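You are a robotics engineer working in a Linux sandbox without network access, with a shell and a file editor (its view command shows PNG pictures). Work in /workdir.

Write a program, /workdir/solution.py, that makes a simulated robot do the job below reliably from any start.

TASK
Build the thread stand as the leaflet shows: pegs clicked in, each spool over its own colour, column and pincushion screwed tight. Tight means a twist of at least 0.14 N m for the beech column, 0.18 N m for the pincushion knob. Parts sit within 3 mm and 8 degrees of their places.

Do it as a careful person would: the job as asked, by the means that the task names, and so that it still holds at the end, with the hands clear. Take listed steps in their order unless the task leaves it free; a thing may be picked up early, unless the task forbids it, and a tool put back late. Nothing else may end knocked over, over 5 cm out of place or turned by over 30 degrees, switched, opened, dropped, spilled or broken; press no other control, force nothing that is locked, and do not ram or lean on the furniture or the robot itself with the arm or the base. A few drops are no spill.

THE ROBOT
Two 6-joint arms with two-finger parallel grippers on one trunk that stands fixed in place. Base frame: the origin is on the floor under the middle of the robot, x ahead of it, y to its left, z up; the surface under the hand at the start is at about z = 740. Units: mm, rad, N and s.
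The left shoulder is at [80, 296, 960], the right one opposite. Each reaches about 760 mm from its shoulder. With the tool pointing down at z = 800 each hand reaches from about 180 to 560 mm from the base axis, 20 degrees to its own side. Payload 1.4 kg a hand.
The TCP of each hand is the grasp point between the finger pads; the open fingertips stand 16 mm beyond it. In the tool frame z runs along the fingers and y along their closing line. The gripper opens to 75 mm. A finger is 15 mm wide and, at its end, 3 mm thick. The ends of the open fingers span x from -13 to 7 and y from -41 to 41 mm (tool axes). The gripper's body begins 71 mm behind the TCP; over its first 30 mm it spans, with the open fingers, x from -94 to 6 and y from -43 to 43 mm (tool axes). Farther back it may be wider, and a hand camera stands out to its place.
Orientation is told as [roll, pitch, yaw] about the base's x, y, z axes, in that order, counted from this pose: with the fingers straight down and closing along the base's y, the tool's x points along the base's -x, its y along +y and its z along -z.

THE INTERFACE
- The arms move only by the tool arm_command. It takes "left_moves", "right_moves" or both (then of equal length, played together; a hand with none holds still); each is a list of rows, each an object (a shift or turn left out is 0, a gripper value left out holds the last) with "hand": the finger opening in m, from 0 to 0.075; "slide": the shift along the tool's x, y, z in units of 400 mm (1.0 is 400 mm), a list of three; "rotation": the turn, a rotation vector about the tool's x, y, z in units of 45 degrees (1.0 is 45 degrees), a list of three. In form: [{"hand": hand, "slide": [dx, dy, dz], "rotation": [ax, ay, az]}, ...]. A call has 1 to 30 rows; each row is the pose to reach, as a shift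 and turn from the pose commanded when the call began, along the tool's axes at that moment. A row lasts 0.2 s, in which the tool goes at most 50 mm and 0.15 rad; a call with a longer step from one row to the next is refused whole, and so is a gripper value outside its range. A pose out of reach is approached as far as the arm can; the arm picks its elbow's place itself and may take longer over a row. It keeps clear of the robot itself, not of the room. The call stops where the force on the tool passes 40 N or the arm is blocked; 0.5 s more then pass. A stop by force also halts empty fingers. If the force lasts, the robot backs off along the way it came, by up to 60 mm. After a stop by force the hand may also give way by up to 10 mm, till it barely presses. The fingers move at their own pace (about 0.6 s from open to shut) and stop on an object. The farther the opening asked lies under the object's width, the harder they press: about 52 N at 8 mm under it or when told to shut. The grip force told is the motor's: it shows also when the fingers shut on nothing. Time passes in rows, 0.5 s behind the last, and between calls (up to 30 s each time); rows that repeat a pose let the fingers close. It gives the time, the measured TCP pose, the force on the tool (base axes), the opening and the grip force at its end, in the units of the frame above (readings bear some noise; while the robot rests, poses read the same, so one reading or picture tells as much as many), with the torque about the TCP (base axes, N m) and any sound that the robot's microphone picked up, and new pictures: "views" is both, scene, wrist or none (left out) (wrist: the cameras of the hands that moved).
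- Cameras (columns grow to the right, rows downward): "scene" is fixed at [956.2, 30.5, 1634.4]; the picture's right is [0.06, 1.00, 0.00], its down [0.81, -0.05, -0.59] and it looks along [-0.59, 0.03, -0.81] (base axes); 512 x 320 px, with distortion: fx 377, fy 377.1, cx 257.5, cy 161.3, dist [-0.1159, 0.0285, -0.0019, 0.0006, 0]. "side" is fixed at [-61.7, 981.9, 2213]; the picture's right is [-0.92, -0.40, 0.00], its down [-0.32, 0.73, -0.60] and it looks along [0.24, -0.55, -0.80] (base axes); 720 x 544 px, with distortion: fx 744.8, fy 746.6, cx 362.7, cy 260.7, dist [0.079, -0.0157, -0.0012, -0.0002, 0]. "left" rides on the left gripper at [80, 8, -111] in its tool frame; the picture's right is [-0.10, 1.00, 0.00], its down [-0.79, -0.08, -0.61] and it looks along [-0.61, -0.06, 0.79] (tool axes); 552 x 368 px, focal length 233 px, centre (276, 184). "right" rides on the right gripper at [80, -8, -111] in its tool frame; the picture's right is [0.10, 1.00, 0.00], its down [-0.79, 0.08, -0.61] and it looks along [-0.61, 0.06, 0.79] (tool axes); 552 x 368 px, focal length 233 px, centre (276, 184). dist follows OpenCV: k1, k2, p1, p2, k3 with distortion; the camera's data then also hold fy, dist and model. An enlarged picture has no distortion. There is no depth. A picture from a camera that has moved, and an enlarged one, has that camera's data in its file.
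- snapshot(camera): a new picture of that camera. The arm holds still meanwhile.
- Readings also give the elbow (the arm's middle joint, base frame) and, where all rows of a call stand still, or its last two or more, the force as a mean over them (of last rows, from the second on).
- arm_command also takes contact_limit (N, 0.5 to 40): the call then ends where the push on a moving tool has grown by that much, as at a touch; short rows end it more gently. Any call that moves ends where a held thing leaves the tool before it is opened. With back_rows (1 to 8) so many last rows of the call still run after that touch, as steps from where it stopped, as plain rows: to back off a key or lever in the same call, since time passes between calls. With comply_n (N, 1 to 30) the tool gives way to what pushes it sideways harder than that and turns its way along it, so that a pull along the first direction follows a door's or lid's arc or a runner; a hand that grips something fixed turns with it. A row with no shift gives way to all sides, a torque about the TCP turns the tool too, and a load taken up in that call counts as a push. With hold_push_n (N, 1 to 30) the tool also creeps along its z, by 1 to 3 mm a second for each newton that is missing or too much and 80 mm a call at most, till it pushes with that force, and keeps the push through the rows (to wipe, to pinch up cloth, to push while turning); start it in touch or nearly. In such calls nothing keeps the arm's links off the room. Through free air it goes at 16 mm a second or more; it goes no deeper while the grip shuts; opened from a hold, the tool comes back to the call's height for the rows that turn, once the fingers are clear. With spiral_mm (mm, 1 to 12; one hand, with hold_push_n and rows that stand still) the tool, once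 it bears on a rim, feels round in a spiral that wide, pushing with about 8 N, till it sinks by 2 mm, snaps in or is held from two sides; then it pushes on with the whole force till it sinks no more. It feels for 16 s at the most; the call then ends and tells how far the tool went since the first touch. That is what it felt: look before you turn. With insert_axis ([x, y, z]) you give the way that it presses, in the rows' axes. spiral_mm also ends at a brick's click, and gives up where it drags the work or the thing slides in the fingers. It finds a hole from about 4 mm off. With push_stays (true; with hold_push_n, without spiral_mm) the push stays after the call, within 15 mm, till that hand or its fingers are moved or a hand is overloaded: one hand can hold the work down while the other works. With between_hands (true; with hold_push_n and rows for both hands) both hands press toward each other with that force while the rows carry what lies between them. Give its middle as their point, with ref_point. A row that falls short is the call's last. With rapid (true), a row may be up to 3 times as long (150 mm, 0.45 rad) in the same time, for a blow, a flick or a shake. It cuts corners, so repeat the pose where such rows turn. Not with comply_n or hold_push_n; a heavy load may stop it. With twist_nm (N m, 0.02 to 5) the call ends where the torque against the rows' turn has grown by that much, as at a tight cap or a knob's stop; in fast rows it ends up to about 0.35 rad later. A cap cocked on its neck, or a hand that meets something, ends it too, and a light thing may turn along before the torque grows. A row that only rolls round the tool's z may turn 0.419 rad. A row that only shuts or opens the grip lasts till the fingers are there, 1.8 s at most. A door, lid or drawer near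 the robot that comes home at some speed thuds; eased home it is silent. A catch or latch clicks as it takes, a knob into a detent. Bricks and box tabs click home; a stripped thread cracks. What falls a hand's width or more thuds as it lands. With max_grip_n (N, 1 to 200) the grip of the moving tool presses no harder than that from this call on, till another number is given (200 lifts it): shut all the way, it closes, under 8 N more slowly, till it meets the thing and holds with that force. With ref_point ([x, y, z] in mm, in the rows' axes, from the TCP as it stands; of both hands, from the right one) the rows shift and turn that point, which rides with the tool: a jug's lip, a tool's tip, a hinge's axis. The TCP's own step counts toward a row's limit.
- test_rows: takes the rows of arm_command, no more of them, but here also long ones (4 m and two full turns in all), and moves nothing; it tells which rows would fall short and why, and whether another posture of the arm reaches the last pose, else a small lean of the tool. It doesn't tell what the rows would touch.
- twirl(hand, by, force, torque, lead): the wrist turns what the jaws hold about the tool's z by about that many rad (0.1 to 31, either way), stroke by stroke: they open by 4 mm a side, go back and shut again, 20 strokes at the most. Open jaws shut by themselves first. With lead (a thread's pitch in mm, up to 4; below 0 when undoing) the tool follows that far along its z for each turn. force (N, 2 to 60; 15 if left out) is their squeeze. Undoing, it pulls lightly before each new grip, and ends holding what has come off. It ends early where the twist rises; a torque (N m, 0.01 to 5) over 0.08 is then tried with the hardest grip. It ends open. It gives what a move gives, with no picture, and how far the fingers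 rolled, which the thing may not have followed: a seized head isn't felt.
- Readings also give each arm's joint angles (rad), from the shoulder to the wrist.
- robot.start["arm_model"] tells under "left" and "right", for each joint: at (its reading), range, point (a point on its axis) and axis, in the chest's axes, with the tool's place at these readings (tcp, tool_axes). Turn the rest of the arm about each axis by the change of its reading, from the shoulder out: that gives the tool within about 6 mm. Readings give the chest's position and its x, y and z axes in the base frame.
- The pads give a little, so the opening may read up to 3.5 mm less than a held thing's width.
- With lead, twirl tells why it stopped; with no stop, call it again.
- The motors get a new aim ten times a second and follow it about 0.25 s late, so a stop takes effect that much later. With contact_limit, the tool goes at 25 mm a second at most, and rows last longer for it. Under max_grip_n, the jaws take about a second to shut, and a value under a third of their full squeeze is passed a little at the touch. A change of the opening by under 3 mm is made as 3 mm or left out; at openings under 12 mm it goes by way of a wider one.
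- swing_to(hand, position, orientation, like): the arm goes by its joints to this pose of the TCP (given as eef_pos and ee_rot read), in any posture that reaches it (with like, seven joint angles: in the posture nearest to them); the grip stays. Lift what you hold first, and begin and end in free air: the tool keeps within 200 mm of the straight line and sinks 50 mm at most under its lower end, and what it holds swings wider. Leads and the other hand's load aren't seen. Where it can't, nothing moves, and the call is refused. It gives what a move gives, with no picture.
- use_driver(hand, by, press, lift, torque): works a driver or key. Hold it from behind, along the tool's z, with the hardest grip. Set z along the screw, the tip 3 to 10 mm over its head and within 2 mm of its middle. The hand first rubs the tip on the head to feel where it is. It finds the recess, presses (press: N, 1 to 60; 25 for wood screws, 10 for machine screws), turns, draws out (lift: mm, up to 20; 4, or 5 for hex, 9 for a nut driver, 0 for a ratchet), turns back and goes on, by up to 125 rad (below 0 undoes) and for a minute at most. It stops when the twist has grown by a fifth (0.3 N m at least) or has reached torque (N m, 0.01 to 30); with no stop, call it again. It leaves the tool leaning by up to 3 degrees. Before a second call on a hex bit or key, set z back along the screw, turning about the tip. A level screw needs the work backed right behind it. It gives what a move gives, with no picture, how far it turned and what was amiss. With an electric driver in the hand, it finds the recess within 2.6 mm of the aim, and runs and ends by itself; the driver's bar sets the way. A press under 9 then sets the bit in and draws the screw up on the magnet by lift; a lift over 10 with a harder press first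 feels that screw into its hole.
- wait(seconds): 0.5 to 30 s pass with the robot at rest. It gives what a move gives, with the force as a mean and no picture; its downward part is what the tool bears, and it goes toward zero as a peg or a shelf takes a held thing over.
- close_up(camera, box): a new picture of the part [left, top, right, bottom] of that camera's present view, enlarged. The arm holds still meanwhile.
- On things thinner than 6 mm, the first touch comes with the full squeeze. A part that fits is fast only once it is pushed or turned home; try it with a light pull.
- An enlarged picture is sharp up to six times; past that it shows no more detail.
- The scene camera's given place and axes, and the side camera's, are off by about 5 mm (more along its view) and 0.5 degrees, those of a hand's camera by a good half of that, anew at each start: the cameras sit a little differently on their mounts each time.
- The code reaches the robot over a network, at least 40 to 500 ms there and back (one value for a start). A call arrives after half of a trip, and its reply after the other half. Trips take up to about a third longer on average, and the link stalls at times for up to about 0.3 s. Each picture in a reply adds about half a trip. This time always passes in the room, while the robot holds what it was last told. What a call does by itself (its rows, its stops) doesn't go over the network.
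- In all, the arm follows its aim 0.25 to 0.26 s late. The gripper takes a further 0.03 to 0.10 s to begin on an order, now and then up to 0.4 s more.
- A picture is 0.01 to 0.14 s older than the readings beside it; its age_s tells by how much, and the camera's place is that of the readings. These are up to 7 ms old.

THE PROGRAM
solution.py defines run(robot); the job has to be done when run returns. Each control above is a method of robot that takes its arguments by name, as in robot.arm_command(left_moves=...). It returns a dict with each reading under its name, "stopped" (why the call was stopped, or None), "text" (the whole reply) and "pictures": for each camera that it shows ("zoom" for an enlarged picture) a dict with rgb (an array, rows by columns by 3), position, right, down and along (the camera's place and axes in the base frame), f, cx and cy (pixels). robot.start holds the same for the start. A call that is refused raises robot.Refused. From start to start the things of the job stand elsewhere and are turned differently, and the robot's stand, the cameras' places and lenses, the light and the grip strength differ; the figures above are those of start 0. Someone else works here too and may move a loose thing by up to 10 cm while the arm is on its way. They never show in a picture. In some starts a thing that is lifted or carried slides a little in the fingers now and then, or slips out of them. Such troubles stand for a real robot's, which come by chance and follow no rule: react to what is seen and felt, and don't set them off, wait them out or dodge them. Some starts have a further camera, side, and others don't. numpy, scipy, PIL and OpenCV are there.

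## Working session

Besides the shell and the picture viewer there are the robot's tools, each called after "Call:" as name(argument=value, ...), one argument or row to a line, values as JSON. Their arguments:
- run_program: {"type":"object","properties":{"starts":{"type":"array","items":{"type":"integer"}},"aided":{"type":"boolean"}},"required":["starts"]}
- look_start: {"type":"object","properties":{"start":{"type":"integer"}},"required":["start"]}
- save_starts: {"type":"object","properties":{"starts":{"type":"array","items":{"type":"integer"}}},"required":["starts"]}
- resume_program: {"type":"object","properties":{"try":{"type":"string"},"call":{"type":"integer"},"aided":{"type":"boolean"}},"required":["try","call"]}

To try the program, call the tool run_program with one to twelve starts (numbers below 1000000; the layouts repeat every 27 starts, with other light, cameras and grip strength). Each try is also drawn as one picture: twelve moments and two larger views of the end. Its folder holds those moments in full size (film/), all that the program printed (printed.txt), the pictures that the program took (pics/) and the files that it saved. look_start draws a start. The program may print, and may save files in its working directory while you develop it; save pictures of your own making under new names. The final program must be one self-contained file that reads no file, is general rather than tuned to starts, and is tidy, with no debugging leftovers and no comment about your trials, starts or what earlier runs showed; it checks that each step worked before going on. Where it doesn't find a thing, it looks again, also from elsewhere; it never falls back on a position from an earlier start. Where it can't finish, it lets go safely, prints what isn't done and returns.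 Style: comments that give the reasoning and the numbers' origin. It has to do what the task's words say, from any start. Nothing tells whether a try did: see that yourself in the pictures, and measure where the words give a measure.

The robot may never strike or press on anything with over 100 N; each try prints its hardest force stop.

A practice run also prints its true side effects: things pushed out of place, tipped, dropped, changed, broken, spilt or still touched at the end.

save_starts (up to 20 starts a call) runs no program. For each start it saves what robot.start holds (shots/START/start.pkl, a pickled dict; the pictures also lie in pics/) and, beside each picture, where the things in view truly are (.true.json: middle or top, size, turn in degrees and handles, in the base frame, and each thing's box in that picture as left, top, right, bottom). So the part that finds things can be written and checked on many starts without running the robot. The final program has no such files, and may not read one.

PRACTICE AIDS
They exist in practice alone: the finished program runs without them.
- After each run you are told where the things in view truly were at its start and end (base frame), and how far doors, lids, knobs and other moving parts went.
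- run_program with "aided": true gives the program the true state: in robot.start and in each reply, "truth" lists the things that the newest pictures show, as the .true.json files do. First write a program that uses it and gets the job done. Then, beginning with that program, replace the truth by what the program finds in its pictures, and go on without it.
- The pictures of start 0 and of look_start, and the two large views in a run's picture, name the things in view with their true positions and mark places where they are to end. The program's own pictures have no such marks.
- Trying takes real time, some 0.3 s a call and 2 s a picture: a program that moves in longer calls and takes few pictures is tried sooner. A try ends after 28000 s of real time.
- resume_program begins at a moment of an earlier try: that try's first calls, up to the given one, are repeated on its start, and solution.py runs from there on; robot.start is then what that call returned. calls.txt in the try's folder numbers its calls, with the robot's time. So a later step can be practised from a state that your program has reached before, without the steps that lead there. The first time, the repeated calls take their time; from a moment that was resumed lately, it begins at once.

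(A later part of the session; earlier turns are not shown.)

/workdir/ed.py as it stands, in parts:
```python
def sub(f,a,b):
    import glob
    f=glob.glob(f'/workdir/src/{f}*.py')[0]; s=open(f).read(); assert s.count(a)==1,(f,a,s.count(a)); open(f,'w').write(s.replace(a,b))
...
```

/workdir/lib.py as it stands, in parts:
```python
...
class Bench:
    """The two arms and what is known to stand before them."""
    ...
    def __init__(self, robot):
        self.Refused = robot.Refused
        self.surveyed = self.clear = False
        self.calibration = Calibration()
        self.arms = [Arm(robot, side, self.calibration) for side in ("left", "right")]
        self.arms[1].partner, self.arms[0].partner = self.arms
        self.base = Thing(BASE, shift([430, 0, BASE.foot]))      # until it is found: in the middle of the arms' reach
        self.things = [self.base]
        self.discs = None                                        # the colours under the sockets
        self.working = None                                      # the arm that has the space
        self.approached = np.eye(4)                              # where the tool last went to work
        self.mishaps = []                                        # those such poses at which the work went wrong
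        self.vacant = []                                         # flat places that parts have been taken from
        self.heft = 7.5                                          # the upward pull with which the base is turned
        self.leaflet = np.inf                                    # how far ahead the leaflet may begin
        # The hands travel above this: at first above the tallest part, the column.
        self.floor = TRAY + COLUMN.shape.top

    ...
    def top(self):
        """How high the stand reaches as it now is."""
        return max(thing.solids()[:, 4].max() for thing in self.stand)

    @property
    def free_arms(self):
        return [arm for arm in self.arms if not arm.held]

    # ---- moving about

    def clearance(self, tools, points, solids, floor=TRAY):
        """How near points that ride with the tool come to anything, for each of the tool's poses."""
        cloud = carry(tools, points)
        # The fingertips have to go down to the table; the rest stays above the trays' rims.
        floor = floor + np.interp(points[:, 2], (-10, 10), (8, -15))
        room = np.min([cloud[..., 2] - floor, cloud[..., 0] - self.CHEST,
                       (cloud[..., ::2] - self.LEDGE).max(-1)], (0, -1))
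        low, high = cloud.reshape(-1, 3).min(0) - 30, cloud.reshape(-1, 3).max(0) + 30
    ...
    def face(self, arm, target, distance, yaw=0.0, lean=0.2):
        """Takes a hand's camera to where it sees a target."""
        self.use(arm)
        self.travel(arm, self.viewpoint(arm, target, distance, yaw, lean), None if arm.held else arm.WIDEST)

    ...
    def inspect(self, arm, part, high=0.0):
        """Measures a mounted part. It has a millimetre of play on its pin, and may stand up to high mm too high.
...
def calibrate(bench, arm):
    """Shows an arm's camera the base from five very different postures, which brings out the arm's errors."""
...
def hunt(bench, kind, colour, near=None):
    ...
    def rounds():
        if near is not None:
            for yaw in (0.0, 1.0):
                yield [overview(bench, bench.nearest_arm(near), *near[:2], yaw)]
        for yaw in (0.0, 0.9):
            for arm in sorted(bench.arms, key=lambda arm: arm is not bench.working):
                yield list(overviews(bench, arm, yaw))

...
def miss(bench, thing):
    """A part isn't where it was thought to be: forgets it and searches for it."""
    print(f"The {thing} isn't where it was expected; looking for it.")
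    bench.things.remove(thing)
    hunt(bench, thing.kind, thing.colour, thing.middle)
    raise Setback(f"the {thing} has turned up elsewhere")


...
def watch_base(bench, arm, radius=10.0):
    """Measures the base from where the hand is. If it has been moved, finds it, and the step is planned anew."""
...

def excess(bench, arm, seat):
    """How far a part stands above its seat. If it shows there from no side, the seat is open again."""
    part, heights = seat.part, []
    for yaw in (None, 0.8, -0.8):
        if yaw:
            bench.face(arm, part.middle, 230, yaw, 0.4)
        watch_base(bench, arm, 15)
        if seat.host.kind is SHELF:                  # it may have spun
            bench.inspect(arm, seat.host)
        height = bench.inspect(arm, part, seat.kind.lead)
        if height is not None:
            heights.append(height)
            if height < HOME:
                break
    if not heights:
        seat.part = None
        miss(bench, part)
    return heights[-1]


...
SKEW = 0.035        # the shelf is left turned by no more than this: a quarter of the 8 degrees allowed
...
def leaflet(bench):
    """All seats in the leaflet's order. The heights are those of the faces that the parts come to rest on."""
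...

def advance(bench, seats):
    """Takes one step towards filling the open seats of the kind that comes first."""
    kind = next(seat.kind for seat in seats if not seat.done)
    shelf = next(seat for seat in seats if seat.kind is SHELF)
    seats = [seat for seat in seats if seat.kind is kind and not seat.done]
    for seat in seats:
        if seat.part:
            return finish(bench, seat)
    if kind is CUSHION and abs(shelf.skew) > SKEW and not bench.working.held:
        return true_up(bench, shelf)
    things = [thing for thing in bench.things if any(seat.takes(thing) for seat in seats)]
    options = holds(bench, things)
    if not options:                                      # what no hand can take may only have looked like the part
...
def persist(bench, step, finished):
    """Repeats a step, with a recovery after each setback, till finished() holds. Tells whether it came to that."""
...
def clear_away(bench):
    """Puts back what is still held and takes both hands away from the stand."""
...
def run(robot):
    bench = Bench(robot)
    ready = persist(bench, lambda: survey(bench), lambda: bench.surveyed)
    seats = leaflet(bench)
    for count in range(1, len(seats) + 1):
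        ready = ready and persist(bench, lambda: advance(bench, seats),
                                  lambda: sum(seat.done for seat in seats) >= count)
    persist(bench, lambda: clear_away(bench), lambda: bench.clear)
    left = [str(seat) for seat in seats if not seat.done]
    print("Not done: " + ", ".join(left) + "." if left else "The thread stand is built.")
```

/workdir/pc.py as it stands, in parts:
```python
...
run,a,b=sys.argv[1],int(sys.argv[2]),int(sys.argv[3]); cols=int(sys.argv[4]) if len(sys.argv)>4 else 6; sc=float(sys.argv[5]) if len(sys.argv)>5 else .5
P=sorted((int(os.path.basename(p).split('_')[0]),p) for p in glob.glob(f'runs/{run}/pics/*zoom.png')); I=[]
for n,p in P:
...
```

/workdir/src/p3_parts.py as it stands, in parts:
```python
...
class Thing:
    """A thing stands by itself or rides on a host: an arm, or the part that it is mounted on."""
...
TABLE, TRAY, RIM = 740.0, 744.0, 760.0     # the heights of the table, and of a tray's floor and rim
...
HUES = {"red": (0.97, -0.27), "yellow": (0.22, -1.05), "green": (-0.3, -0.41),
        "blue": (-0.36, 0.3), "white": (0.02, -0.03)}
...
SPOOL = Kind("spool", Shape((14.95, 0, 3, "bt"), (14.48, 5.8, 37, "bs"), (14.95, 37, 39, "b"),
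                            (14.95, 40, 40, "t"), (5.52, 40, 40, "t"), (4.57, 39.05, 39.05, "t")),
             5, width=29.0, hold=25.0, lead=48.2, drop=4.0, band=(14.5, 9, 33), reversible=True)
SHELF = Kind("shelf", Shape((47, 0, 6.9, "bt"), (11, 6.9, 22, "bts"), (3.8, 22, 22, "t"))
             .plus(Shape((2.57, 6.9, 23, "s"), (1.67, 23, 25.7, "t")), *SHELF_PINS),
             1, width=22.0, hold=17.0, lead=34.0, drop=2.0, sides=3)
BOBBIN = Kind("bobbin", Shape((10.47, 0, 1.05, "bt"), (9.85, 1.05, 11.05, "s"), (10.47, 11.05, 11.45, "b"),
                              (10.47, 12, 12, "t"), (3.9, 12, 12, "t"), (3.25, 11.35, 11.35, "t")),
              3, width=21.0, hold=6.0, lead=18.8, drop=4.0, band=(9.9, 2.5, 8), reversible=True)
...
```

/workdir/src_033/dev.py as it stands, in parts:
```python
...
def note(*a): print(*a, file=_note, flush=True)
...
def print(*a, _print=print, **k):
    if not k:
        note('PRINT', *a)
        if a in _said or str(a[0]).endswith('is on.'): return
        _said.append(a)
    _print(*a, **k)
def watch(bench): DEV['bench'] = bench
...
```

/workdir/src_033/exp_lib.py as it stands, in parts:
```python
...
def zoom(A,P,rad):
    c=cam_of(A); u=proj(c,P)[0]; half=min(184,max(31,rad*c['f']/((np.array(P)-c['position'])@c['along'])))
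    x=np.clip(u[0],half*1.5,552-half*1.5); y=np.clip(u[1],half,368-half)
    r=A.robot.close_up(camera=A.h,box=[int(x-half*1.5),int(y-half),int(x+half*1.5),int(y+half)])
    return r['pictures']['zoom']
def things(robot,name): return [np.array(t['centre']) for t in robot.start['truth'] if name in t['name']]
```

```bash
cd /workdir && cat src/p3*.py; sed -n 1,75p src/p7*.py; ls src; cat build.py
```

```text
# ---------------------------------------------------------------------------------------- the parts

class Shape:
    """A thing as upright cylinders: rows of x, y, radius, bottom, top, each with its marks.

    The marks say which edges show in a picture: t the top rim, f its far half (a rounded rim shows little
    or no edge on its near side), b the bottom rim, s the two sides, d the outline of a dome. A cylinder
    without height is a hole's mouth or a painted disc.
    """

    def __init__(self, *layers):
        self.solids = np.array([(0, 0, *layer[:3]) for layer in layers], float).reshape(-1, 5)
        self.marks = [layer[3] for layer in layers]

    def plus(self, other, *places):
        """This shape together with a copy of another at each place."""
        whole = Shape()
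        whole.solids = np.vstack([self.solids] + [other.solids + (x, y, 0, z, z) for x, y, z in places])
        whole.marks = self.marks + other.marks * len(places)
        return whole

    @classmethod
    def of(cls, things, frame):
        """The shape of several things that stand about upright, together, in the axes of a frame."""
        whole = cls()
        whole.solids = np.vstack([moved(thing.kind.shape.solids, inv(frame) @ thing.pose) for thing in things])
        whole.marks = [marks for thing in things for marks in thing.kind.shape.marks]
        return whole

    def eccentric(self):
        """This shape with only those edges that tell how it is turned."""
        shape = copy(self)
        shape.marks = [marks if solid[:2].round().any() else "" for marks, solid in zip(self.marks, self.solids)]
        return shape

    @property
    def radius(self):
        return (norm(self.solids[:, :2], axis=1) + self.solids[:, 2]).max()

    @property
    def top(self):
        return self.solids[:, 4].max()

    def rims(self):
        """Points round the top and the bottom of each cylinder."""
        return np.vstack([np.c_[(x, y) + circle(radius, int(radius) + 4), np.full(int(radius) + 4, z)]
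                          for x, y, radius, bottom, top in self.solids for z in (bottom, top)])

    def edges(self, eye, step):
        """Points, step apart, on the edges as seen from eye, and the edges' directions there."""
        found = []
        for (x, y, radius, bottom, top), marks in zip(self.solids, self.marks):
            count = max(10, int(2 * np.pi * radius / step))
            ring = np.c_[circle(1.0, count), np.zeros(count)]
            towards = eye - (x, y, bottom)
            for mark, z, arc in (("b", bottom, ring), ("t", top, ring), ("f", top, ring[ring @ towards < radius])):
                if mark in marks:
                    found.append(((x, y, z) + radius * arc, np.cross(Z, arc)))
            if "s" in marks and norm(towards[:2]) > 1.2 * radius:
                count = max(2, int(0.7 * (top - bottom) / step))
                rise = np.outer((np.arange(count) + 0.5) / count * (top - bottom), Z)
                for side in (1, -1):
                    angle = np.arctan2(towards[1], towards[0]) + side * np.arccos(radius / norm(towards[:2]))
                    foot = np.array([x + radius * np.cos(angle), y + radius * np.sin(angle), bottom])
                    found.append((foot + rise, np.tile(side * Z, (count, 1))))
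            if "d" in marks:
                # Scaled to a unit ball, the outline is the circle where the sight lines touch.
                scale = np.array([radius, radius, top - bottom])
                far = norm(towards / scale)
                axes = np.linalg.svd((towards / scale)[None])[2]
                points = towards / scale / far ** 2 + np.sqrt(1 - 1 / far ** 2) * ring[:, :2] @ axes[1:]
                upper = points[:, 2] > 0
                found.append(((x, y, bottom) + points[upper] * scale, np.cross(towards / scale, points[upper]) * scale))
        directions = np.vstack([directions for _, directions in found])
        return np.vstack([points for points, _ in found]), directions / norm(directions, axis=1)[:, None]


def moved(solids, pose):
    """The cylinders taken along to a pose; they stay upright."""
    low, high = (carry(pose, solids[:, [0, 1, column]]) for column in (3, 4))
    return np.c_[low[:, :2], solids[:, 2], low[:, 2], high[:, 2]]


def blocked(points, eye, solids):
    """Which sight lines from the points to eye pass through one of the upright cylinders."""
    solids = solids[solids[:, 4] > solids[:, 3]] + (0, 0, -0.15, 0.15, -0.15)   # no face hides its own rim
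    sight = eye - points
    offset = points[:, None, :2] - solids[:, :2]
    flat = (sight[:, :2] ** 2).sum(1)[:, None] + 1e-9
    middle = -(offset * sight[:, None, :2]).sum(2) / flat
    square = middle ** 2 - ((offset ** 2).sum(2) - solids[:, 2] ** 2) / flat
    half = np.sqrt(np.maximum(square, 0))
    low, high = ((solids[:, column] - points[:, 2:]) / (sight[:, 2:] + 1e-9) for column in (3, 4))
    enters = np.maximum(np.maximum(middle - half, np.minimum(low, high)), 0)
    leaves = np.minimum(np.minimum(middle + half, np.maximum(low, high)), 1)
    return (enters < leaves).any(1)


def gap(points, solids):
    """The least distance from a cloud of points (or from each of a stack of clouds) to the cylinders."""
    least = np.full(points.shape[:-2], 1000.0)
    for x, y, radius, bottom, top in solids:
        beside = np.hypot(points[..., 0] - x, points[..., 1] - y) - radius
        beyond = np.maximum(points[..., 2] - top, bottom - points[..., 2])
        distance = np.hypot(np.maximum(beside, 0), np.maximum(beyond, 0)) + np.minimum(np.maximum(beside, beyond), 0)
        least = np.minimum(least, distance.min(-1))
    return least


class Kind:
    """What is the same for all things of one sort."""

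    def __init__(self, name, shape, count, width=0.0, hold=0.0, lead=0.0, drop=0.0, twist=0.0,
                 foot=743.0, sides=0, band=None, reversible=False):
        self.name, self.shape, self.count = name, shape, count
        self.width, self.hold = width, hold      # across where it is gripped; how high the pads take it
        self.lead, self.drop = lead, drop        # how high over its seat it meets its pin, and is let go
        self.reach = shape.top - hold + 19       # how far the fingers go down round it
        self.twist = twist                       # what counts as tight, if it is screwed on
        self.foot = foot                         # the height in the room at which it stands
        self.sides = sides                       # in how many positions it looks alike; 0 for round things
        self.band = band                         # radius, bottom and top of its coloured part
        self.reversible = reversible             # either end may be up

    def least_turn(self, angle):
        """The least turn that looks the same on it as this one."""
        return np.angle(np.exp(1j * self.sides * angle)) / max(self.sides, 1)

    def attitudes(self, tilts):
        """Its poses on the ground at the origin, tilted by these angles towards all sides."""
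        spins = about(Z, np.arange(0, 2 * np.pi / self.sides, 0.5) if self.sides else np.zeros(1))
        poses = []
        for tilt in tilts:
            ways = np.arange(0, 2 * np.pi if tilt else 0.1, np.pi / (6 if self.shape.top < 30 else 12))
            if self.reversible and tilt == np.pi / 2:
                ways = ways[ways < np.pi - 0.01]
            if self is PEG and tilt == np.pi / 2:
                tilt += np.arctan((9 - 3.5) / 48)            # a peg lies on its collar and its tip
            pose = about(Y, tilt) @ shift(-self.shape.top / 2 * Z)
            pose[2, 3] -= carry(pose, self.shape.rims())[:, 2].min()
            poses.extend((about(Z, ways)[:, None] @ pose @ spins).reshape(-1, 4, 4))
        return np.array(poses)


class Thing:
    """A thing stands by itself or rides on a host: an arm, or the part that it is mounted on."""

    def __init__(self, kind, pose, colour=None):
        self.kind, self.colour = kind, colour
        self.host, self.own = None, pose          # own is the pose in the host's axes
        self.home = None                          # where it belongs in those axes, once it is mounted
        self.slots = None                         # its place among the calibration's unknowns
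        self.failed = []                          # the closing lines of the grips that didn't get it

    def __str__(self):
        return f"{self.colour} {self.kind.name}" if self.colour else self.kind.name

    @property
    def pose(self):
        return self.own if self.host is None else self.host.pose @ self.own

    @pose.setter
    def pose(self, pose):
        self.own = pose if self.host is None else inv(self.host.pose) @ pose

    def attach(self, host):
        pose, self.host, self.slots = self.pose, host, None
        self.pose = pose

    @property
    def mounted(self):
        return isinstance(self.host, Thing)

    @property
    def identified(self):
        """A spool that has been seen only from straight above could be any of the five."""
        return self.kind is not SPOOL or self.colour is not None

    @property
    def place(self):
        return self.pose[:3, 3]

    @property
    def middle(self):
        return carry(self.pose, self.kind.shape.top / 2 * Z[None])[0]

    @property
    def ground(self):
        """The point under its middle, as high as its lowest."""
        return np.r_[self.middle[:2], carry(self.pose, self.kind.shape.rims())[:, 2].min()]

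    @property
    def upright(self):
        return tilt_of(self.pose) < 0.1

    def solids(self):
        """Its cylinders in the room; a thing that lies is covered by a row of upright ones."""
        if self.upright:
            return moved(self.kind.shape.solids, self.pose)
        slices = np.array([(x, y, radius, z, z) for x, y, radius, bottom, top in self.kind.shape.solids
                           for z in np.linspace(bottom, top, int((top - bottom) / max(radius, 4)) + 2)])
        return moved(slices, self.pose) + np.outer(slices[:, 2] * np.sin(tilt_of(self.pose)), (0, 0, 0, -1, 1))


# The sizes were measured in close pictures from several sides. A part's origin is the middle of its
# foot; the base's is the middle of its top face.
TABLE, TRAY, RIM = 740.0, 744.0, 760.0     # the heights of the table, and of a tray's floor and rim
HOME = 3.0                                 # a part that stands less than this above its seat is home
WORK_AREA = ((160, 760), (-660, 660))      # in x and y: as far as the arms reach on the table
# The discs' and threads' colours in the hand cameras, as logarithms of red and of blue over green.
HUES = {"red": (0.97, -0.27), "yellow": (0.22, -1.05), "green": (-0.3, -0.41),
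        "blue": (-0.36, 0.3), "white": (0.02, -0.03)}
SOCKETS = np.c_[circle(62.0, 5), np.zeros(5)]
SHELF_PINS = np.c_[circle(35.0, 3), np.zeros(3)]

BASE = Kind("base", Shape((89.8, -22.4, -4.2, "b"), (86, -4.2, -0.4, "t"),
                          (15.8, -0.4, 3.1, "bt"), (3, 3.1, 17.7, "s"))
            .plus(Shape((21.5, 0, 0, "t"), (8.8, 0, 12.3, "bts"), (4.05, 12.1, 12.1, "t")), *SOCKETS),
            1, foot=762.6, sides=5)
COLUMN = Kind("column", Shape((13.5, 0, 8, "bs"), (13.5, 8, 62.6, "bs"), (13.5, 62.6, 70.6, "bts"),
                              (2.85, 70.6, 102.5, "bs"), (1.85, 102.5, 104.5, "t")),
              1, width=27.0, hold=42.0, lead=14.4, drop=4.5, twist=0.14)
PEG = Kind("peg", Shape((4, 0, 11.1, ""), (8.92, 11.1, 18.7, "bfs"), (4, 18.7, 64, "s"), (2.43, 64, 67.2, "tf")),
           5, width=8.0, hold=30.0, lead=11.0, foot=746.8, band=(4, 22, 60))
SPOOL = Kind("spool", Shape((14.95, 0, 3, "bt"), (14.48, 5.8, 37, "bs"), (14.95, 37, 39, "b"),
                            (14.95, 40, 40, "t"), (5.52, 40, 40, "t"), (4.57, 39.05, 39.05, "t")),
             5, width=29.0, hold=25.0, lead=48.2, drop=4.0, band=(14.5, 9, 33), reversible=True)
SHELF = Kind("shelf", Shape((47, 0, 6.9, "bt"), (11, 6.9, 22, "bts"), (3.8, 22, 22, "t"))
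             .plus(Shape((2.57, 6.9, 23, "s"), (1.67, 23, 25.7, "t")), *SHELF_PINS),
             1, width=22.0, hold=17.0, lead=34.0, drop=2.0, sides=3)
BOBBIN = Kind("bobbin", Shape((10.47, 0, 1.05, "bt"), (9.85, 1.05, 11.05, "s"), (10.47, 11.05, 11.45, "b"),
                              (10.47, 12, 12, "t"), (3.9, 12, 12, "t"), (3.25, 11.35, 11.35, "t")),
              3, width=21.0, hold=6.0, lead=18.8, drop=4.0, band=(9.9, 2.5, 8), reversible=True)
THREAD = Shape((10.47, 0, 1.05, "t"), (9.85, 1.05, 11.05, "s"), (10.47, 11.05, 12, "b"))     # that of a bobbin
CUSHION = Kind("pincushion", Shape((12, 0, 3.7, ""), (20, 3.7, 17.8, "bts"),
                                   (19, 17.8, 24.7, "b"), (19.4, 21.7, 38.7, "d")),
               1, width=40.0, hold=13.0, lead=12.0, drop=5.5, twist=0.18, band=(19.4, 21, 28))
PARTS = (COLUMN, PEG, SPOOL, SHELF, BOBBIN, CUSHION)


# ---------------------------------------------------------------------------------------- the hand's bulk
# In the tool's axes, from the robot's description and from pictures of one hand taken by the other.

FINGER_Z = (15.5, 0, -10, -20, -26, -44, -56)
FINGER_FRONT = (-6, -19, -28, -38, -45, -68, -90)
FINGER_BACK = 6.0                                      # this edge is straight
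FINGER_THICK = (3, 6, 7.5, 12, 15, 27, 27)
BOXES = (((-94, 10), (-45, 45), (-150, -60)),          # the gripper's body
         ((10, 70), (-10, 10), (-135, -118)),          # the camera's bracket
         ((62, 108), (-30, 30), (-143, -98)))          # the camera


class Fingertips(Shape):
    """The outline of both fingertips as their own camera sees them."""

    CORNERS = np.array([(4.85, 7.15, -10.3), (5, 2.57, 14.85), (4.25, 0.05, 15.05),
                        (-6.2, 0, 14.85), (-20.65, 0, -1.45)])
    radius, top = 20.0, 15.0

    def __init__(self, opening):
        super().__init__()
        corners = self.CORNERS + opening / 2 * Y
        self.lines = [line for side in (corners, corners * (1, -1, 1)) for line in zip(side, side[1:])]

    def edges(self, eye, step):
        counts = [max(3, int(norm(end - start) / step)) for start, end in self.lines]
        return (np.vstack([np.linspace(*line, 2 * count + 1)[1::2] for line, count in zip(self.lines, counts)]),
                np.repeat([(end - start) / norm(end - start) for start, end in self.lines], counts, axis=0))


def finger_points(opening, step=6.0):
    points = []
    for z in np.linspace(FINGER_Z[0], FINGER_Z[-1], int(72 / step) + 1):
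        front, thick = (np.interp(-z, np.negative(FINGER_Z), values) for values in (FINGER_FRONT, FINGER_THICK))
        across = np.linspace(0, thick, int(thick / step / 1.5) + 2) + opening / 2
        layer = grid(np.linspace(FINGER_BACK, front, int((FINGER_BACK - front) / step) + 2), across, [z])
        rim = np.isin(layer[:, 0], (FINGER_BACK, front)) | np.isin(layer[:, 1], across[[0, -1]])
        points.append(layer[rim])
    return np.vstack(points)


def box_points(limits, step=11.0):
    points = grid(*(np.linspace(low, high, int((high - low) / step) + 2) for low, high in limits))
    return points[(points[:, 2] == limits[2][1]) | np.isin(points[:, 0], limits[0])]


@lru_cache(maxsize=32)
def hand_points(opening):
    finger = finger_points(opening)
    return np.vstack([finger, finger * (1, -1, 1), *map(box_points, BOXES)])


def hand_faces(opening):
    """The faces of the convex pieces that can stand in the hand camera's sight."""
    finger = finger_points(opening, 12.0)
    pieces = [piece * (1, side, 1) for side in (1, -1)
              for piece in (finger[finger[:, 2] > -21], finger[finger[:, 2] < -19])]
    pieces.append(grid((-94, 12), (-62, 62), (-150, -68)))
    return [np.unique(ConvexHull(piece).equations.round(6), axis=0) for piece in pieces]


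def behind_hand(points, eye, faces):
    """Which sight lines, in the tool's axes, pass through the hand."""
    hidden = np.zeros(len(points), bool)
    for planes in faces:
        start, end = points @ planes[:, :3].T + planes[:, 3] - 0.3, eye @ planes[:, :3].T + planes[:, 3] - 0.3
        crossing = start / (start - end + 1e-12)
        enters = np.where(start > 0, np.where(end > 0, np.inf, crossing), 0).max(1)
        leaves = np.where((end > 0) & (start <= 0), crossing, 1).min(1)
        hidden |= enters < leaves
    return hidden


# ---------------------------------------------------------------------------------------- choosing grips

YAWS = np.radians(np.arange(0, 360, 10))
LEANS = np.radians(np.arange(-80, 91, 10))
PICK_PLAY, RELEASE_PLAY = 16.0, 10.0      # the fingers open this much wider than the part


class Seat:
    """Where a part is to go: a place on the base, or on the part of another seat."""

    def __init__(self, kind, under, place, colour=None, yaw=0.0):
        self.kind, self.under, self.own, self.colour = kind, under, shift(place) @ about(Z, yaw), colour
        self.part, self.done = None, False       # a part that is on it may still have to be pressed or screwed
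        self.doubted = False                     # whether the part under it has had a second check

    def __str__(self):
        return str(Thing(self.kind, None, self.colour))

    @property
    def host(self):
        return self.under.part if isinstance(self.under, Seat) else self.under

    @property
    def pose(self):
        return self.host.pose @ self.own

    @property
    def skew(self):
        """How far its part is turned from the way it is to stand."""
        return self.kind.least_turn(yaw_of(inv(self.pose) @ self.part.pose))

    def takes(self, thing):
        return thing.kind is self.kind and thing.colour == self.colour and not thing.mounted


class Hold:
    """A way to hold a thing: with which arm, how the thing then sits in the tool's axes, and at what cost."""

    def __init__(self, cost, thing, arm, lean, grasp):
        self.cost, self.thing, self.arm, self.lean, self.grasp = cost, thing, arm, lean, grasp


def pad(lean):
    """The point of the pads that goes onto a part's axis, set so that a leaning axis stays between them."""
    return np.array([4 * np.sin(lean) - 0.7, 0.0, 11.0])


def grips(kind, lean, yaws=YAWS):
    """The tool's poses round a part, in the part's axes. The fingertips' corners stay above its foot."""
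    corners = carry(hand_turn(0.0, lean), grid((FINGER_FRONT[0], FINGER_BACK), [0], FINGER_Z[:1]) - pad(lean))
    return shift(max(kind.hold, 1 - corners[:, 2].min()) * Z) @ hand_turn(yaws, lean) @ shift(-pad(lean))


def flip(kind):
    return shift(kind.shape.top * Z) @ about(X, np.pi)


def lean_cost(lean):
    """A leaning hand needs more room, sees less and aims worse."""
    return (lean / 0.5) ** 2


def slant_cost(tools):
    """Half the cost of each pose's lean, as a part is taken at one pose and left at another."""
    return lean_cost(np.pi - tilt_of(tools)) / 2


def rate(bench, arm, tools, opening, solids, watch, rise):
    """The cost of working at each of these poses; infinite where the arm can't or the hand doesn't fit.

    Costs of up to about 4 each are laid on little room, on a blocked view of the points to watch, on
    joints near their limits, there or rise mm higher, on coming near the leaflet, and on fingers whose
    sloping side lies low enough to catch a tray's rim. Each mishap makes the poses like its own dearer.
dev.py
e1.py
e2.py
e3.py
e4.py
e5.py
e6.py
exp_lib.py
p1_geometry.py
p2_arm.py
p3_parts.py
p4_vision.py
p5_bench.py
p6_find.py
p7_plan.py
p8_skills.py
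p9_job.py
vis0.py
x_body.py
x_col.py
x_lib.py
x_lying.py
x_peg.py
x_photo.py
x_side.py
x_survey.py
x_tmp.py
x_touch.py
import sys,glob
src=''.join(open(f).read() for f in sorted(glob.glob('/workdir/src/p[0-9]*.py')))
clean=''.join(l for l in src.splitlines(True) if not l.rstrip().endswith('#dev'))
open('/workdir/lib.py','w').write(clean)
if len(sys.argv)==1: src=clean
for n in sys.argv[1:]: src+='\n\n'+open(f'/workdir/src/{n}.py').read()
open('/workdir/solution.py','w').write(src)
compile(src,'solution.py','exec')
```

View /workdir/runs/033_start128/film.png

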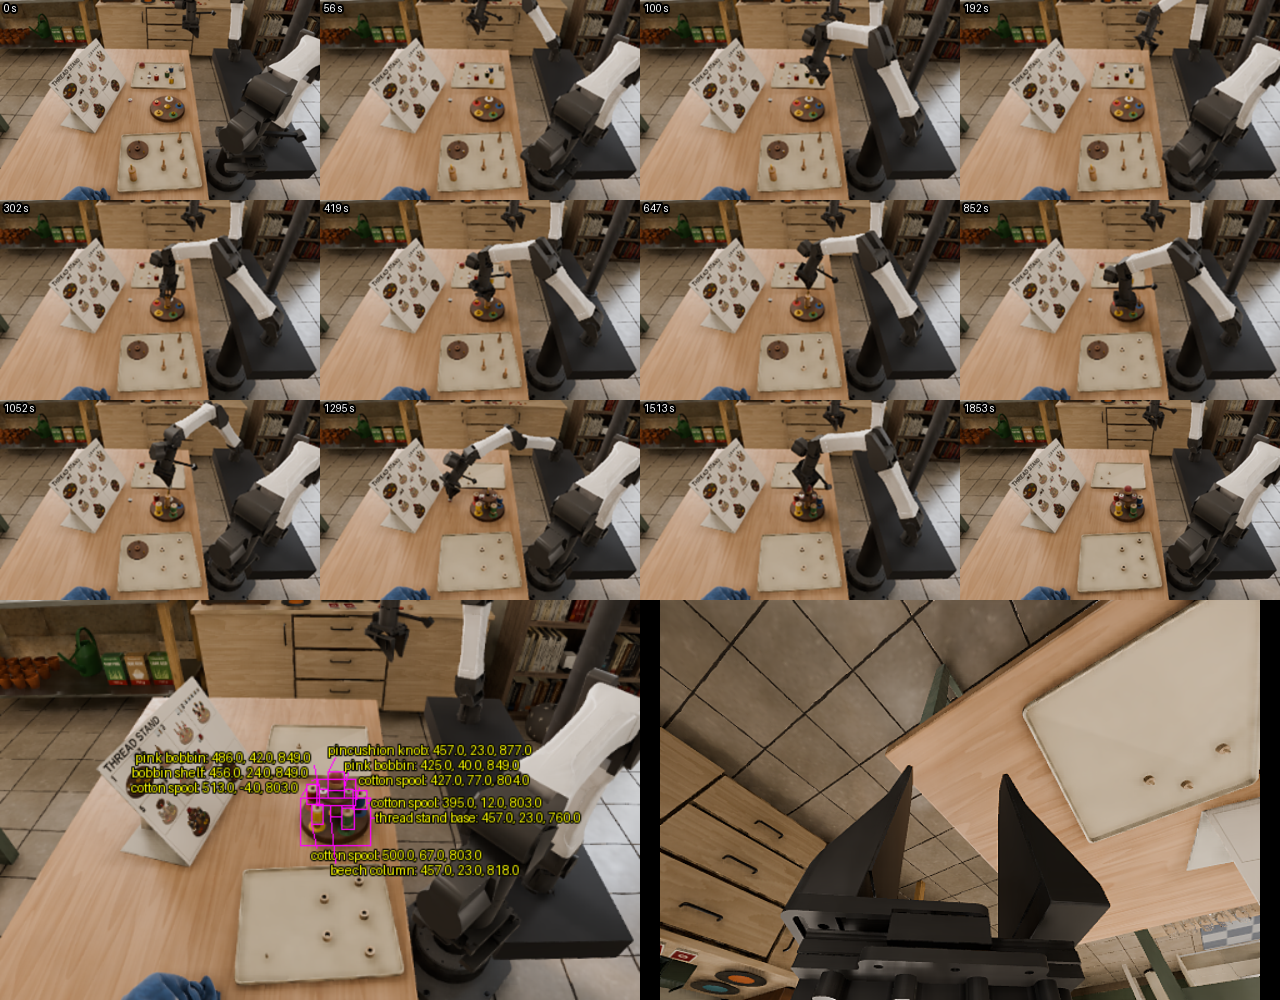

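```bash
cd /workdir && cat > pe.py <<'E'
"""pe.py RUNPREFIX back1 back2 ..: tiles each run's pictures so many from the end"""
import sys,glob,cv2,numpy as np,os
I=[]
for run in sorted(glob.glob(f'runs/{sys.argv[1]}*')):
    P=sorted((int(os.path.basename(p).split('_')[0]),p) for p in glob.glob(f'{run}/pics/*zoom.png'))
    for b in sys.argv[2:]:
        n,p=P[-int(b)]; im=cv2.resize(cv2.imread(p),(300,200),interpolation=cv2.INTER_AREA); im=(255*(im/255)**.7).astype(np.uint8)
        cv2.putText(im,run.split('start')[1]+':'+str(n),(4,16),0,.55,(0,255,255),1); I.append(im)
I+=[0*I[0]]*(-len(I)%6)
cv2.imwrite('v/m.png',np.vstack([np.hstack(I[k:k+6]) for k in range(0,len(I),6)]))
E
python3 pe.py 033 3 2; cat src/dev.py; cat mock.py | head -150
```

```text
# ---- dev hooks
import pickle, time
np.set_printoptions(linewidth=200, suppress=True, precision=1)
DEV = {}
class Spy:
    """logs every call's text (without the readings) to texts.txt"""
    def __init__(s, robot):
        s.r = robot; s.start = robot.start; s.Refused = robot.Refused; s.n = 0; s.t0 = time.time(); s.f = open('texts.txt', 'w'); s.truth = robot.start.get('truth') or []; s.last = robot.start
    def __getattr__(s, name):
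        def call(**kw):
            s.n += 1
            if s.last['clock'] > CAP or time.time() - s.t0 > 3 * CAP: raise Cap()
            r = getattr(s.r, name)(**kw)
            if r.get('truth'): s.truth = r['truth']
            if 'clock' in r: s.last = r
            keep = [l for l in r['text'].split('\n') if not l.startswith(('left_', 'right_', 'chest', 'clock')) and 'allow a turn' not in l and 'of its own' not in l]
            rows = [len(v) for k, v in kw.items() if k.endswith('moves')]
            s.f.write(f"{s.n} {time.time()-s.t0:.1f} {name} {rows} t={r.get('clock')} {r.get('stopped')} | {' | '.join(keep)}\n"); s.f.flush()
            for l in keep:
                if 'heard' in l or 'stopped' in l: note('      !!', s.n, l[:200])
            return r
        return call
_note = open('notes.txt', 'w')
def note(*a): print(*a, file=_note, flush=True)
def spy(robot):
    DEV['robot'] = Spy(robot); DEV['log'] = open('views.pkl', 'wb'); DEV['n'] = 0
    pickle.dump(dict(robot.start), DEV['log'])
    return DEV['robot']
import sys
_plays = open('plays.txt', 'w')
def played(arm, before, batch):
    f = lambda v: ' '.join('%.1f' % x for x in v)
    print(DEV['robot'].n, arm.side[0], sys._getframe(2).f_code.co_name, sys._getframe(3).f_code.co_name, len(batch), f(1e3 * before), '|', f(1e3 * (batch[-1] - before)), '|', f(1e3 * (arm.q - before)), '|', f(arm.force), file=_plays, flush=True)
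_said = []
def print(*a, _print=print, **k):
    if not k:
        note('PRINT', *a)
        if a in _said or str(a[0]).endswith('is on.'): return
        _said.append(a)
    _print(*a, **k)
def watch(bench): DEV['bench'] = bench
def now(): return 'call %d t=%.0f real %.0f' % (DEV['robot'].n, DEV['robot'].last['clock'], time.time() - DEV['robot'].t0)
STOP_AFTER = None
def enough(bench, seats): return STOP_AFTER is not None and sum(s.done for s in seats) >= STOP_AFTER
NAMES = dict(base='base', column='column', peg='peg', spool='cotton', shelf='shelf', bobbin='pink', pincushion='cushion')
def truth_of(bench, thing):
    T = [t for t in DEV['robot'].truth if NAMES[thing.kind.name] in t['name']]
    if not T: return ''
    t = min(T, key=lambda t: norm(np.array(t['centre']) - thing.middle - DEV.get('frame', 0)))
    if thing.kind is BASE: DEV['frame'] = np.array(t['centre']) - thing.place * (1, 1, 0) - 760 * Z
    return 'T(%d %d %d y%d t%d)' % (*t['centre'], t['yaw'], t['tilt'])
def seen(view, tag, thing=None, sighting=None):
    b = DEV['bench']; DEV['n'] += 1
    pickle.dump(dict(n=DEV['n'], call=DEV['robot'].n, tag=tag, side=view.arm.side, jpg=cv2.imencode('.jpg', np.ascontiguousarray(view.rgb), [1, 96])[1], focal=view.focal, centre=view.centre, q=view.q, opening=view.arm.opening,
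                     errors=view.arm.errors.copy(), cast=view.arm.cast, kind=thing and thing.kind.name, before=thing and thing.pose, pose=sighting and sighting.pose, support=sighting and sighting.support,
                     things=[(t.kind.name, t.colour, t.pose, t.mounted, t is thing) for t in b.things], truth=DEV['robot'].truth), DEV['log']); DEV['log'].flush()
    if thing:
        d = difference(sighting.pose, thing.pose); R = view.tool[:3, :3] if tag == 'held' else np.eye(3)
        note('     #%d' % DEV['n'], tag, thing, 'sup %.2f cov %.2f' % (sighting.support, sighting.coverage), d[:3] @ R, np.degrees(d[3:] @ R), truth_of(b, thing))
def err(arm, pose):
    e = difference(arm.tool(), pose); return f'{e[:3]} {np.degrees(e[3:])}'
def state(arm): return f'z {arm.tool()[2,3]:.1f} F {arm.force} Mz {arm.moment[2]:.2f} w {arm.opening} lag {((arm.command-arm.q)*1e3).round().astype(int) if arm.command is not None else None}'

DROPS = {(443, 81): ('column', 1, 0), (505, 45): ('peg', 2, 0), (498, 3): ('peg', 1, 0.5), (327, 115): ('peg', 4, 0), (422, 17): ('spool', 1, 0), (364, 42): ('spool', 2, 0.5), (518, -75): ('shelf', 1, 0), (311, 113): ('pincushion', 1, 0.4), (321, -3): ('column', 1, 0.5), (457, 24): ('spool', 3, 0.85), (443, 106): ('bobbin', 2, 0.5)}
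def mischief(bench, arm, seat):
    c = [t['centre'][:2] for t in DEV['robot'].start.get('truth') or [] if 'base' in t['name']]
    d = c and [v for k, v in DROPS.items() if norm(np.subtract(k, c[0])) < 3]
    if not d or d[0][0] != seat.kind.name: return
    DEV['puts'] = DEV.get('puts', 0) + 1
    if DEV['puts'] != d[0][1]: return
    if d[0][2]:
        step = (seat.pose[:3, 3] - arm.held.place) * (1, 1, 0) * d[0][2]; step[2] = (bench.top if d[0][2] > .6 else 800) + 20 - arm.held.place[2]
        bench.travel(arm, shift(step) @ arm.pose)
    note('DROP', arm.held, arm.held.place, now())
    arm.relax(seat.kind.width + 12); arm.relax(0)
    raise Setback('dropped on purpose')

CAP = 3300
class Cap(BaseException): pass
_run = run
def run(robot):
    try: _run(robot)
    except Cap: note('CAP', now()); print('CAP')
import sys,pickle,time,os
os.environ['OMP_NUM_THREADS']=os.environ['OPENBLAS_NUM_THREADS']='1'
import lib
from lib import *
from tr import truth
np.set_printoptions(linewidth=200,suppress=True,precision=1)
V='-v' in sys.argv
class Robot:
    class Refused(Exception): pass
    def __init__(s,n):
        s.start=pickle.load(open(f'shots/{n}/start.pkl','rb')); s.t=0; s.n=0; s.w={'left':75,'right':75}; s.mz=.15; s.text=''; s.worst=99
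    def bind(s,b):
        s.b=b; s.arms={a.side:a for a in b.arms}; s.q={a.side:a.reading.copy() for a in b.arms}; s.c={k:v.copy() for k,v in s.q.items()}
    def reply(s):
        r=dict(stopped=None,text=s.text,clock=s.t); s.n+=1
        for k,a in s.arms.items():
            q=s.q[k]; P=a.mount@chain(q)
            r[k+'_joint angles']=[-a.sign*q[0],q[1],0,q[2],q[3],a.sign*q[4]+np.pi/2,a.sign*q[5]]
            r[k+'_eef_pos']=P[:3,3]; r[k+'_ee_rot']=Rotation.from_matrix((P@DOWN)[:3,:3]).as_euler('xyz'); r[k+'_width']=s.w[k]; r[k+'_force']=[0,0,0]; r[k+'_moment']=[0,0,s.mz]
        return r
    def swing_to(s,hand,**kw): s.c[hand]=s.q[hand].copy(); s.t+=1; return s.reply()
    def arm_command(s,**kw):
        k='left' if 'left_moves' in kw else 'right'; rows=kw[k+'_moves']; P0=chain(s.c[k]); a=s.arms[k]
        assert 1<=len(rows)<=30
        last=np.zeros(6)
        for r in rows:
            st=np.r_[np.array(r['slide'])*400,np.array(r['rotation'])*np.pi/4]
            d=difference(displaced(np.eye(4),st),displaced(np.eye(4),last)); last=st
            assert norm(d[:3])<50 and norm(d[3:])<.15,d
            c=s.c[k]=unchain(P0@displaced(np.eye(4),st)); s.q[k]=np.clip(s.q[k],c-Arm.LAG*.95,c+Arm.LAG*.95)
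            if 'hand' in r: s.w[k]=r['hand']*1000
        s.t+=.2*len(rows)+.9
        return s.reply()
def go(n):
    r=Robot(n); B=Bench(r); r.bind(B); log=[]
    def survey(b):
        T=truth(n); cols=list(HUES); b.discs=list(HUES)
        for t in T:
            if 'base' in t['name']: b.base.pose=shift([*t['centre'][:2],BASE.foot])@about(Z,np.radians(t['yaw']-90)); continue
            kind=[k for s,k in (('column',COLUMN),('peg',PEG),('shelf',SHELF),('cotton',SPOOL),('pink',BOBBIN)) if s in t['name']][0]
            if t['tilt']>5: pose=shift([*t['centre'][:2],t['foot_top_z'][0]])@about(Z,np.radians(t['yaw']))@kind.attitudes([np.radians(min(t['tilt'],180-t['tilt']))])[0]
            else: pose=shift([*t['centre'][:2],t['foot_top_z'][0]])@about(Z,np.radians(t['yaw']+90))
            b.things.append(Thing(kind,pose,cols.pop() if kind is SPOOL else None))
        S=np.mean([t.place for t in b.things if t.kind is SPOOL],0)
        b.things.append(Thing(CUSHION,max((shift([S[0]+x,S[1]+y,744]) for x in (-60,0,60) for y in (-90,-40,0)),key=lambda P:min(gap(P[None,:3,3]+5*Z,b.solids()),40))))
        b.leaflet=b.base.place[0]+190; b.floor=TRAY+30; b.surveyed=True
        log.append('n%d'%len(b.things))
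    lib.survey=survey; lib.Bench=lambda robot:B
    B.spot=lambda *a:True; B.spot_base=lambda *a:True; B.gauge=lambda arm:None
    B.inspect=lambda arm,part,high=0:0.0
    def shut(arm,kind): arm.relax(0); r.w[arm.side]=arm.opening=kind.width-1.3; r.k=getattr(r,'k',0)+1; r.mz=.6 if r.k%11==0 else .15; return True
    lib.shut=shut; lib.click_in=lambda *a:True
    def nohunt(*a): raise Setback('hunt')
    lib.hunt=nohunt; lib.find_base=lambda *a:None
    def wind(arm,part,grip,a,b,push):
        ORIG['wind'](arm,part,grip,a,b,push)
        if push<0: B.base.pose=B.base.pose@about(Z,-b)
    lib.wind=wind
    def wrap(name,fmt):
        f=ORIG[name]
        def g(*a):
            out=f(*a); log.append(fmt(out,*a)); return out
        setattr(lib,name,g)
    wrap('pick',lambda o,b,h:'%s%s%d'%(h.thing.kind.name[:2],h.arm.side[0].upper(),round(np.degrees(h.lean))))
    wrap('turn_base',lambda o,b,c,a:'TURN%d'%np.degrees(a)); wrap('set_down',lambda o,*a:'REST')
    wrap('best_stroke',lambda o,*a:'[%s%d:%d]'%(o[0].side[0].upper(),round(np.degrees(o[1])),np.degrees(o[2]-o[3])))
    f=ORIG['rate_places']
    def put(b,arm,seat):
        log.append('(%.1f)'%f(b,arm,seat.kind,arm.held.own,seat.pose)[1].min()); ORIG['put'](b,arm,seat)
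    lib.put=put
    lib.print=lambda s:log.append('<'+s+'>') if V or (' is on' not in s and 'is tight' not in s) else None
    t0=time.time(); lib.run(r)
    print(n,'t=%d calls %d cpu %d'%(r.t,r.n,time.time()-t0),' '.join(log),flush=True)
ORIG=dict(vars(lib))
for n in sys.argv[1:]:
    if n!='-v': go(int(n))
```

View /workdir/v/m.png

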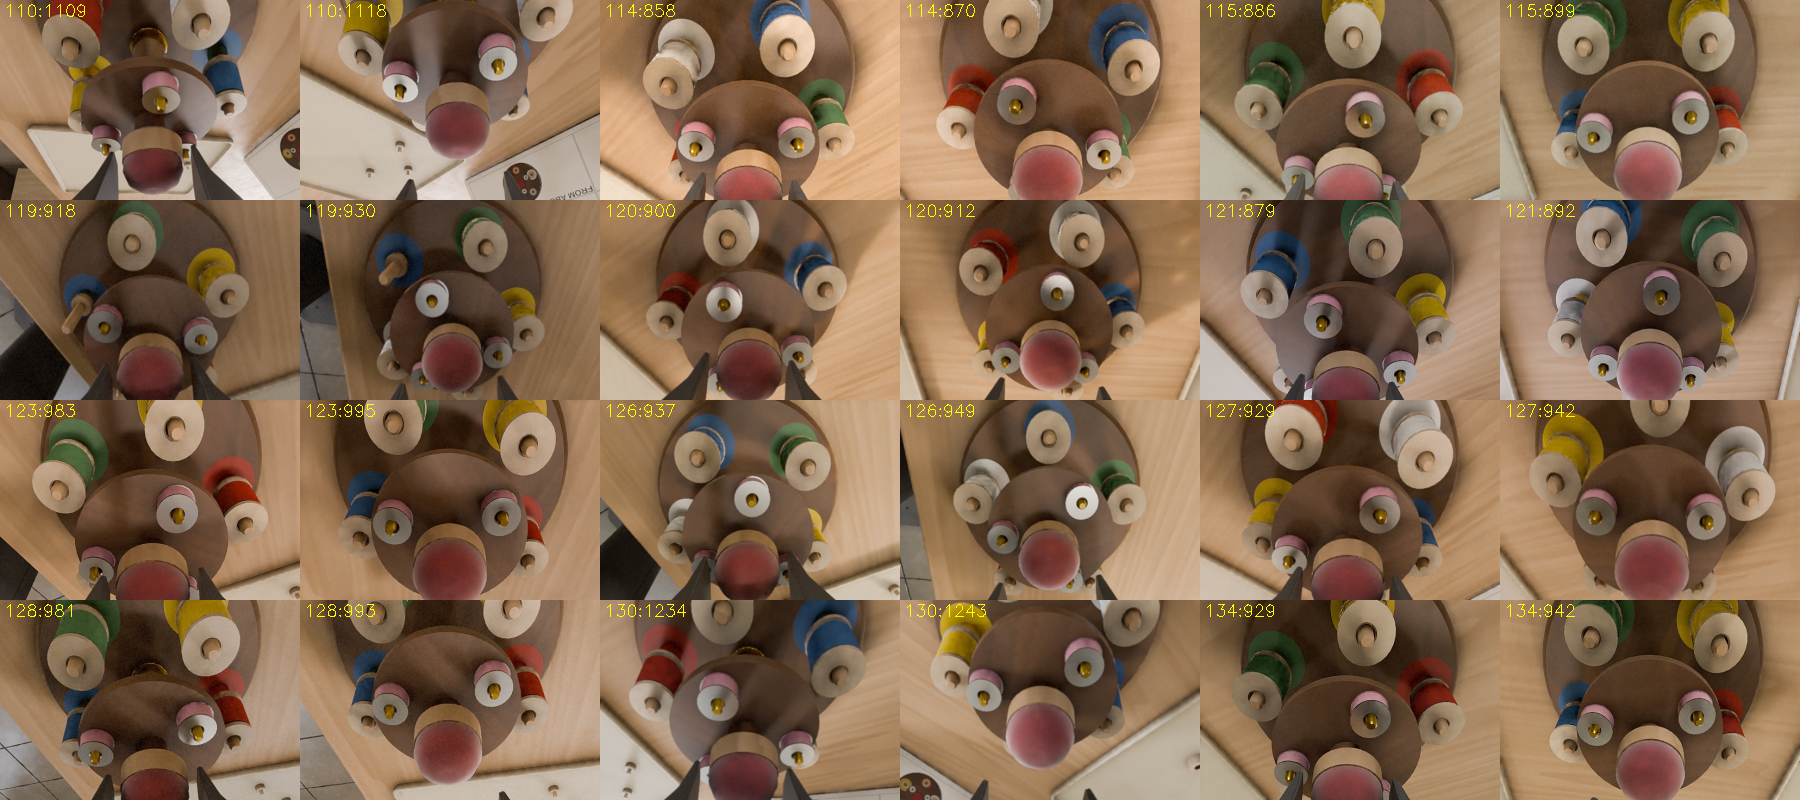

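```bash
cd /workdir && cat > e.py <<'E'
from ed import *
sub('p9','''def advance(bench, seats):
    """Takes one step towards filling the open seats of the kind that comes first."""
    kind = next(seat.kind for seat in seats if not seat.done)
    shelf = next(seat for seat in seats if seat.kind is SHELF)
''','''def review(bench, seats, shelf):
    """Looks the finished stand over, since spools and bobbins sit loosely and can come off again.

    From straight above the shelf hides none of them. If one doesn't show, from other sides either, its seat
    is open again.
    """
    unseen = [seat for seat in seats if seat.kind in (SPOOL, BOBBIN)]
    for arm in bench.arms_in_turn:
        for yaw, lean in ((0, -0.3), (1.1, 0), (-1.1, 0)):
            bench.face(arm, shelf.part.place, 240, yaw, lean)
            watch_base(bench, arm, 15)
            bench.inspect(arm, shelf.part)
            unseen = [seat for seat in unseen if bench.inspect(arm, seat.part) is None]
            note("   review", [str(seat) for seat in unseen], np.degrees(shelf.skew))  #dev
            if not unseen:
                bench.reviewed, shelf.done = True, abs(shelf.skew) < 4 * SKEW
                return
    reopen(bench, unseen[0])


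def advance(bench, seats):
    """Takes one step towards filling the open seats of the kind that comes first; with none open, checks them."""
    shelf = next(seat for seat in seats if seat.kind is SHELF)
    if all(seat.done for seat in seats):
        return review(bench, seats, shelf)
    kind = next(seat.kind for seat in seats if not seat.done)
''')
sub('p9','''    for arm in sorted(bench.arms, key=lambda arm: arm is not bench.working):
''','''    for arm in bench.arms_in_turn:
''')
sub('p6','''            for arm in sorted(bench.arms, key=lambda arm: arm is not bench.working):
''','''            for arm in bench.arms_in_turn:
''')
sub('p5','''    # ---- moving about
''','''    @property
    def arms_in_turn(self):
        """Both arms, the one that has the space first."""
        return sorted(self.arms, key=lambda arm: arm is not self.working)

    # ---- moving about
''')
sub('p5','self.surveyed = self.clear = False','self.surveyed = self.reviewed = self.clear = False')
sub('p8','''def excess(bench, arm, seat):
''','''def reopen(bench, seat):
    """A seat's part isn't on it after all, and has to be searched for."""
    part, seat.part, seat.done = seat.part, None, False
    miss(bench, part)


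def excess(bench, arm, seat):
''')
sub('p8','''    if not heights:
        seat.part = None
        miss(bench, part)
''','''    if not heights:
        reopen(bench, seat)
''')
sub('p9','''    persist(bench, lambda: clear_away(bench), lambda: bench.clear)
    left = [str(seat) for seat in seats if not seat.done]
''','''    if ready:
        persist(bench, lambda: advance(bench, seats), lambda: bench.reviewed)
    persist(bench, lambda: clear_away(bench), lambda: bench.clear)
    left = [str(seat) for seat in seats if not seat.done]
    left += ["the last check"] * (not bench.reviewed) + ["taking the hands away"] * (not bench.clear)
''')
E
python3 e.py && sed -n 1,110p src/p2*.py | grep -n "start" ; grep -n "class Missing" -A4 src/p*.py; tail -3 runs/033_start119/calls.txt runs/033_start128/calls.txt; head -20 src/x_tmp.py
```

```text
76:        self.mount = shift(np.round(robot.start["chest position"]) + MOUNT * [1, self.sign, 1])
83:        self.read(robot.start)
88:        picture = robot.start["pictures"][side]
src/p1_geometry.py:29:class Missing(Setback):
src/p1_geometry.py-30-    """A search has found nothing. Searching again is less likely to help than repeating another step."""
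src/p1_geometry.py-31-    weight = 5
src/p1_geometry.py-32-
src/p1_geometry.py-33-
def run(robot):
    bench = Bench(robot); log = []
    for opening in (75, 40, 12):
        for arm in bench.arms:
            if opening < 75: arm.relax(opening)
            v = View.take(arm, carry(arm.pose, grid((7,), (-52, 52), (22, -30))))
            log.append(dict(side=arm.side, rgb=v.rgb, focal=v.focal, centre=v.centre, q=v.q, opening=arm.opening))
    pickle.dump(dict(start=dict(robot.start), log=log), open('log.pkl', 'wb'))tail: option used in invalid context -- 3
```

```bash
cd /workdir && cat > src/x_review.py <<'E'
def run(robot):
    robot = spy(robot)
    start = dict(robot.wait(seconds=0.5)); start['pictures'] = {s: robot.snapshot(camera=s)['pictures'][s] for s in ('left', 'right')}
    robot.start = start
    bench = Bench(robot); watch(bench)
    bench.discs = list(HUES); seats = leaflet(bench)
    for seat in seats:
        part = seat.part = Thing(seat.kind, seat.own, seat.colour); part.host, part.home, seat.done = seat.host, seat.own, True
        bench.things.append(part)
    for arm in bench.arms[::-1]: calibrate(bench, arm)
    bench.floor = TRAY + 30
    note('REVIEW', now())
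    persist(bench, lambda: advance(bench, seats), lambda: bench.reviewed)
    persist(bench, lambda: clear_away(bench), lambda: bench.clear)
    print([str(seat) for seat in seats if not seat.done], bench.reviewed, now())
E
python3 build.py dev x_review; for s in 119 128; do tail -n 2 runs/033_start$s/calls.txt; done
```

```text
870 2128.1 s arm_command
871 2130.7 s arm_command
934 1850.3 s arm_command
935 1852.6 s arm_command
```

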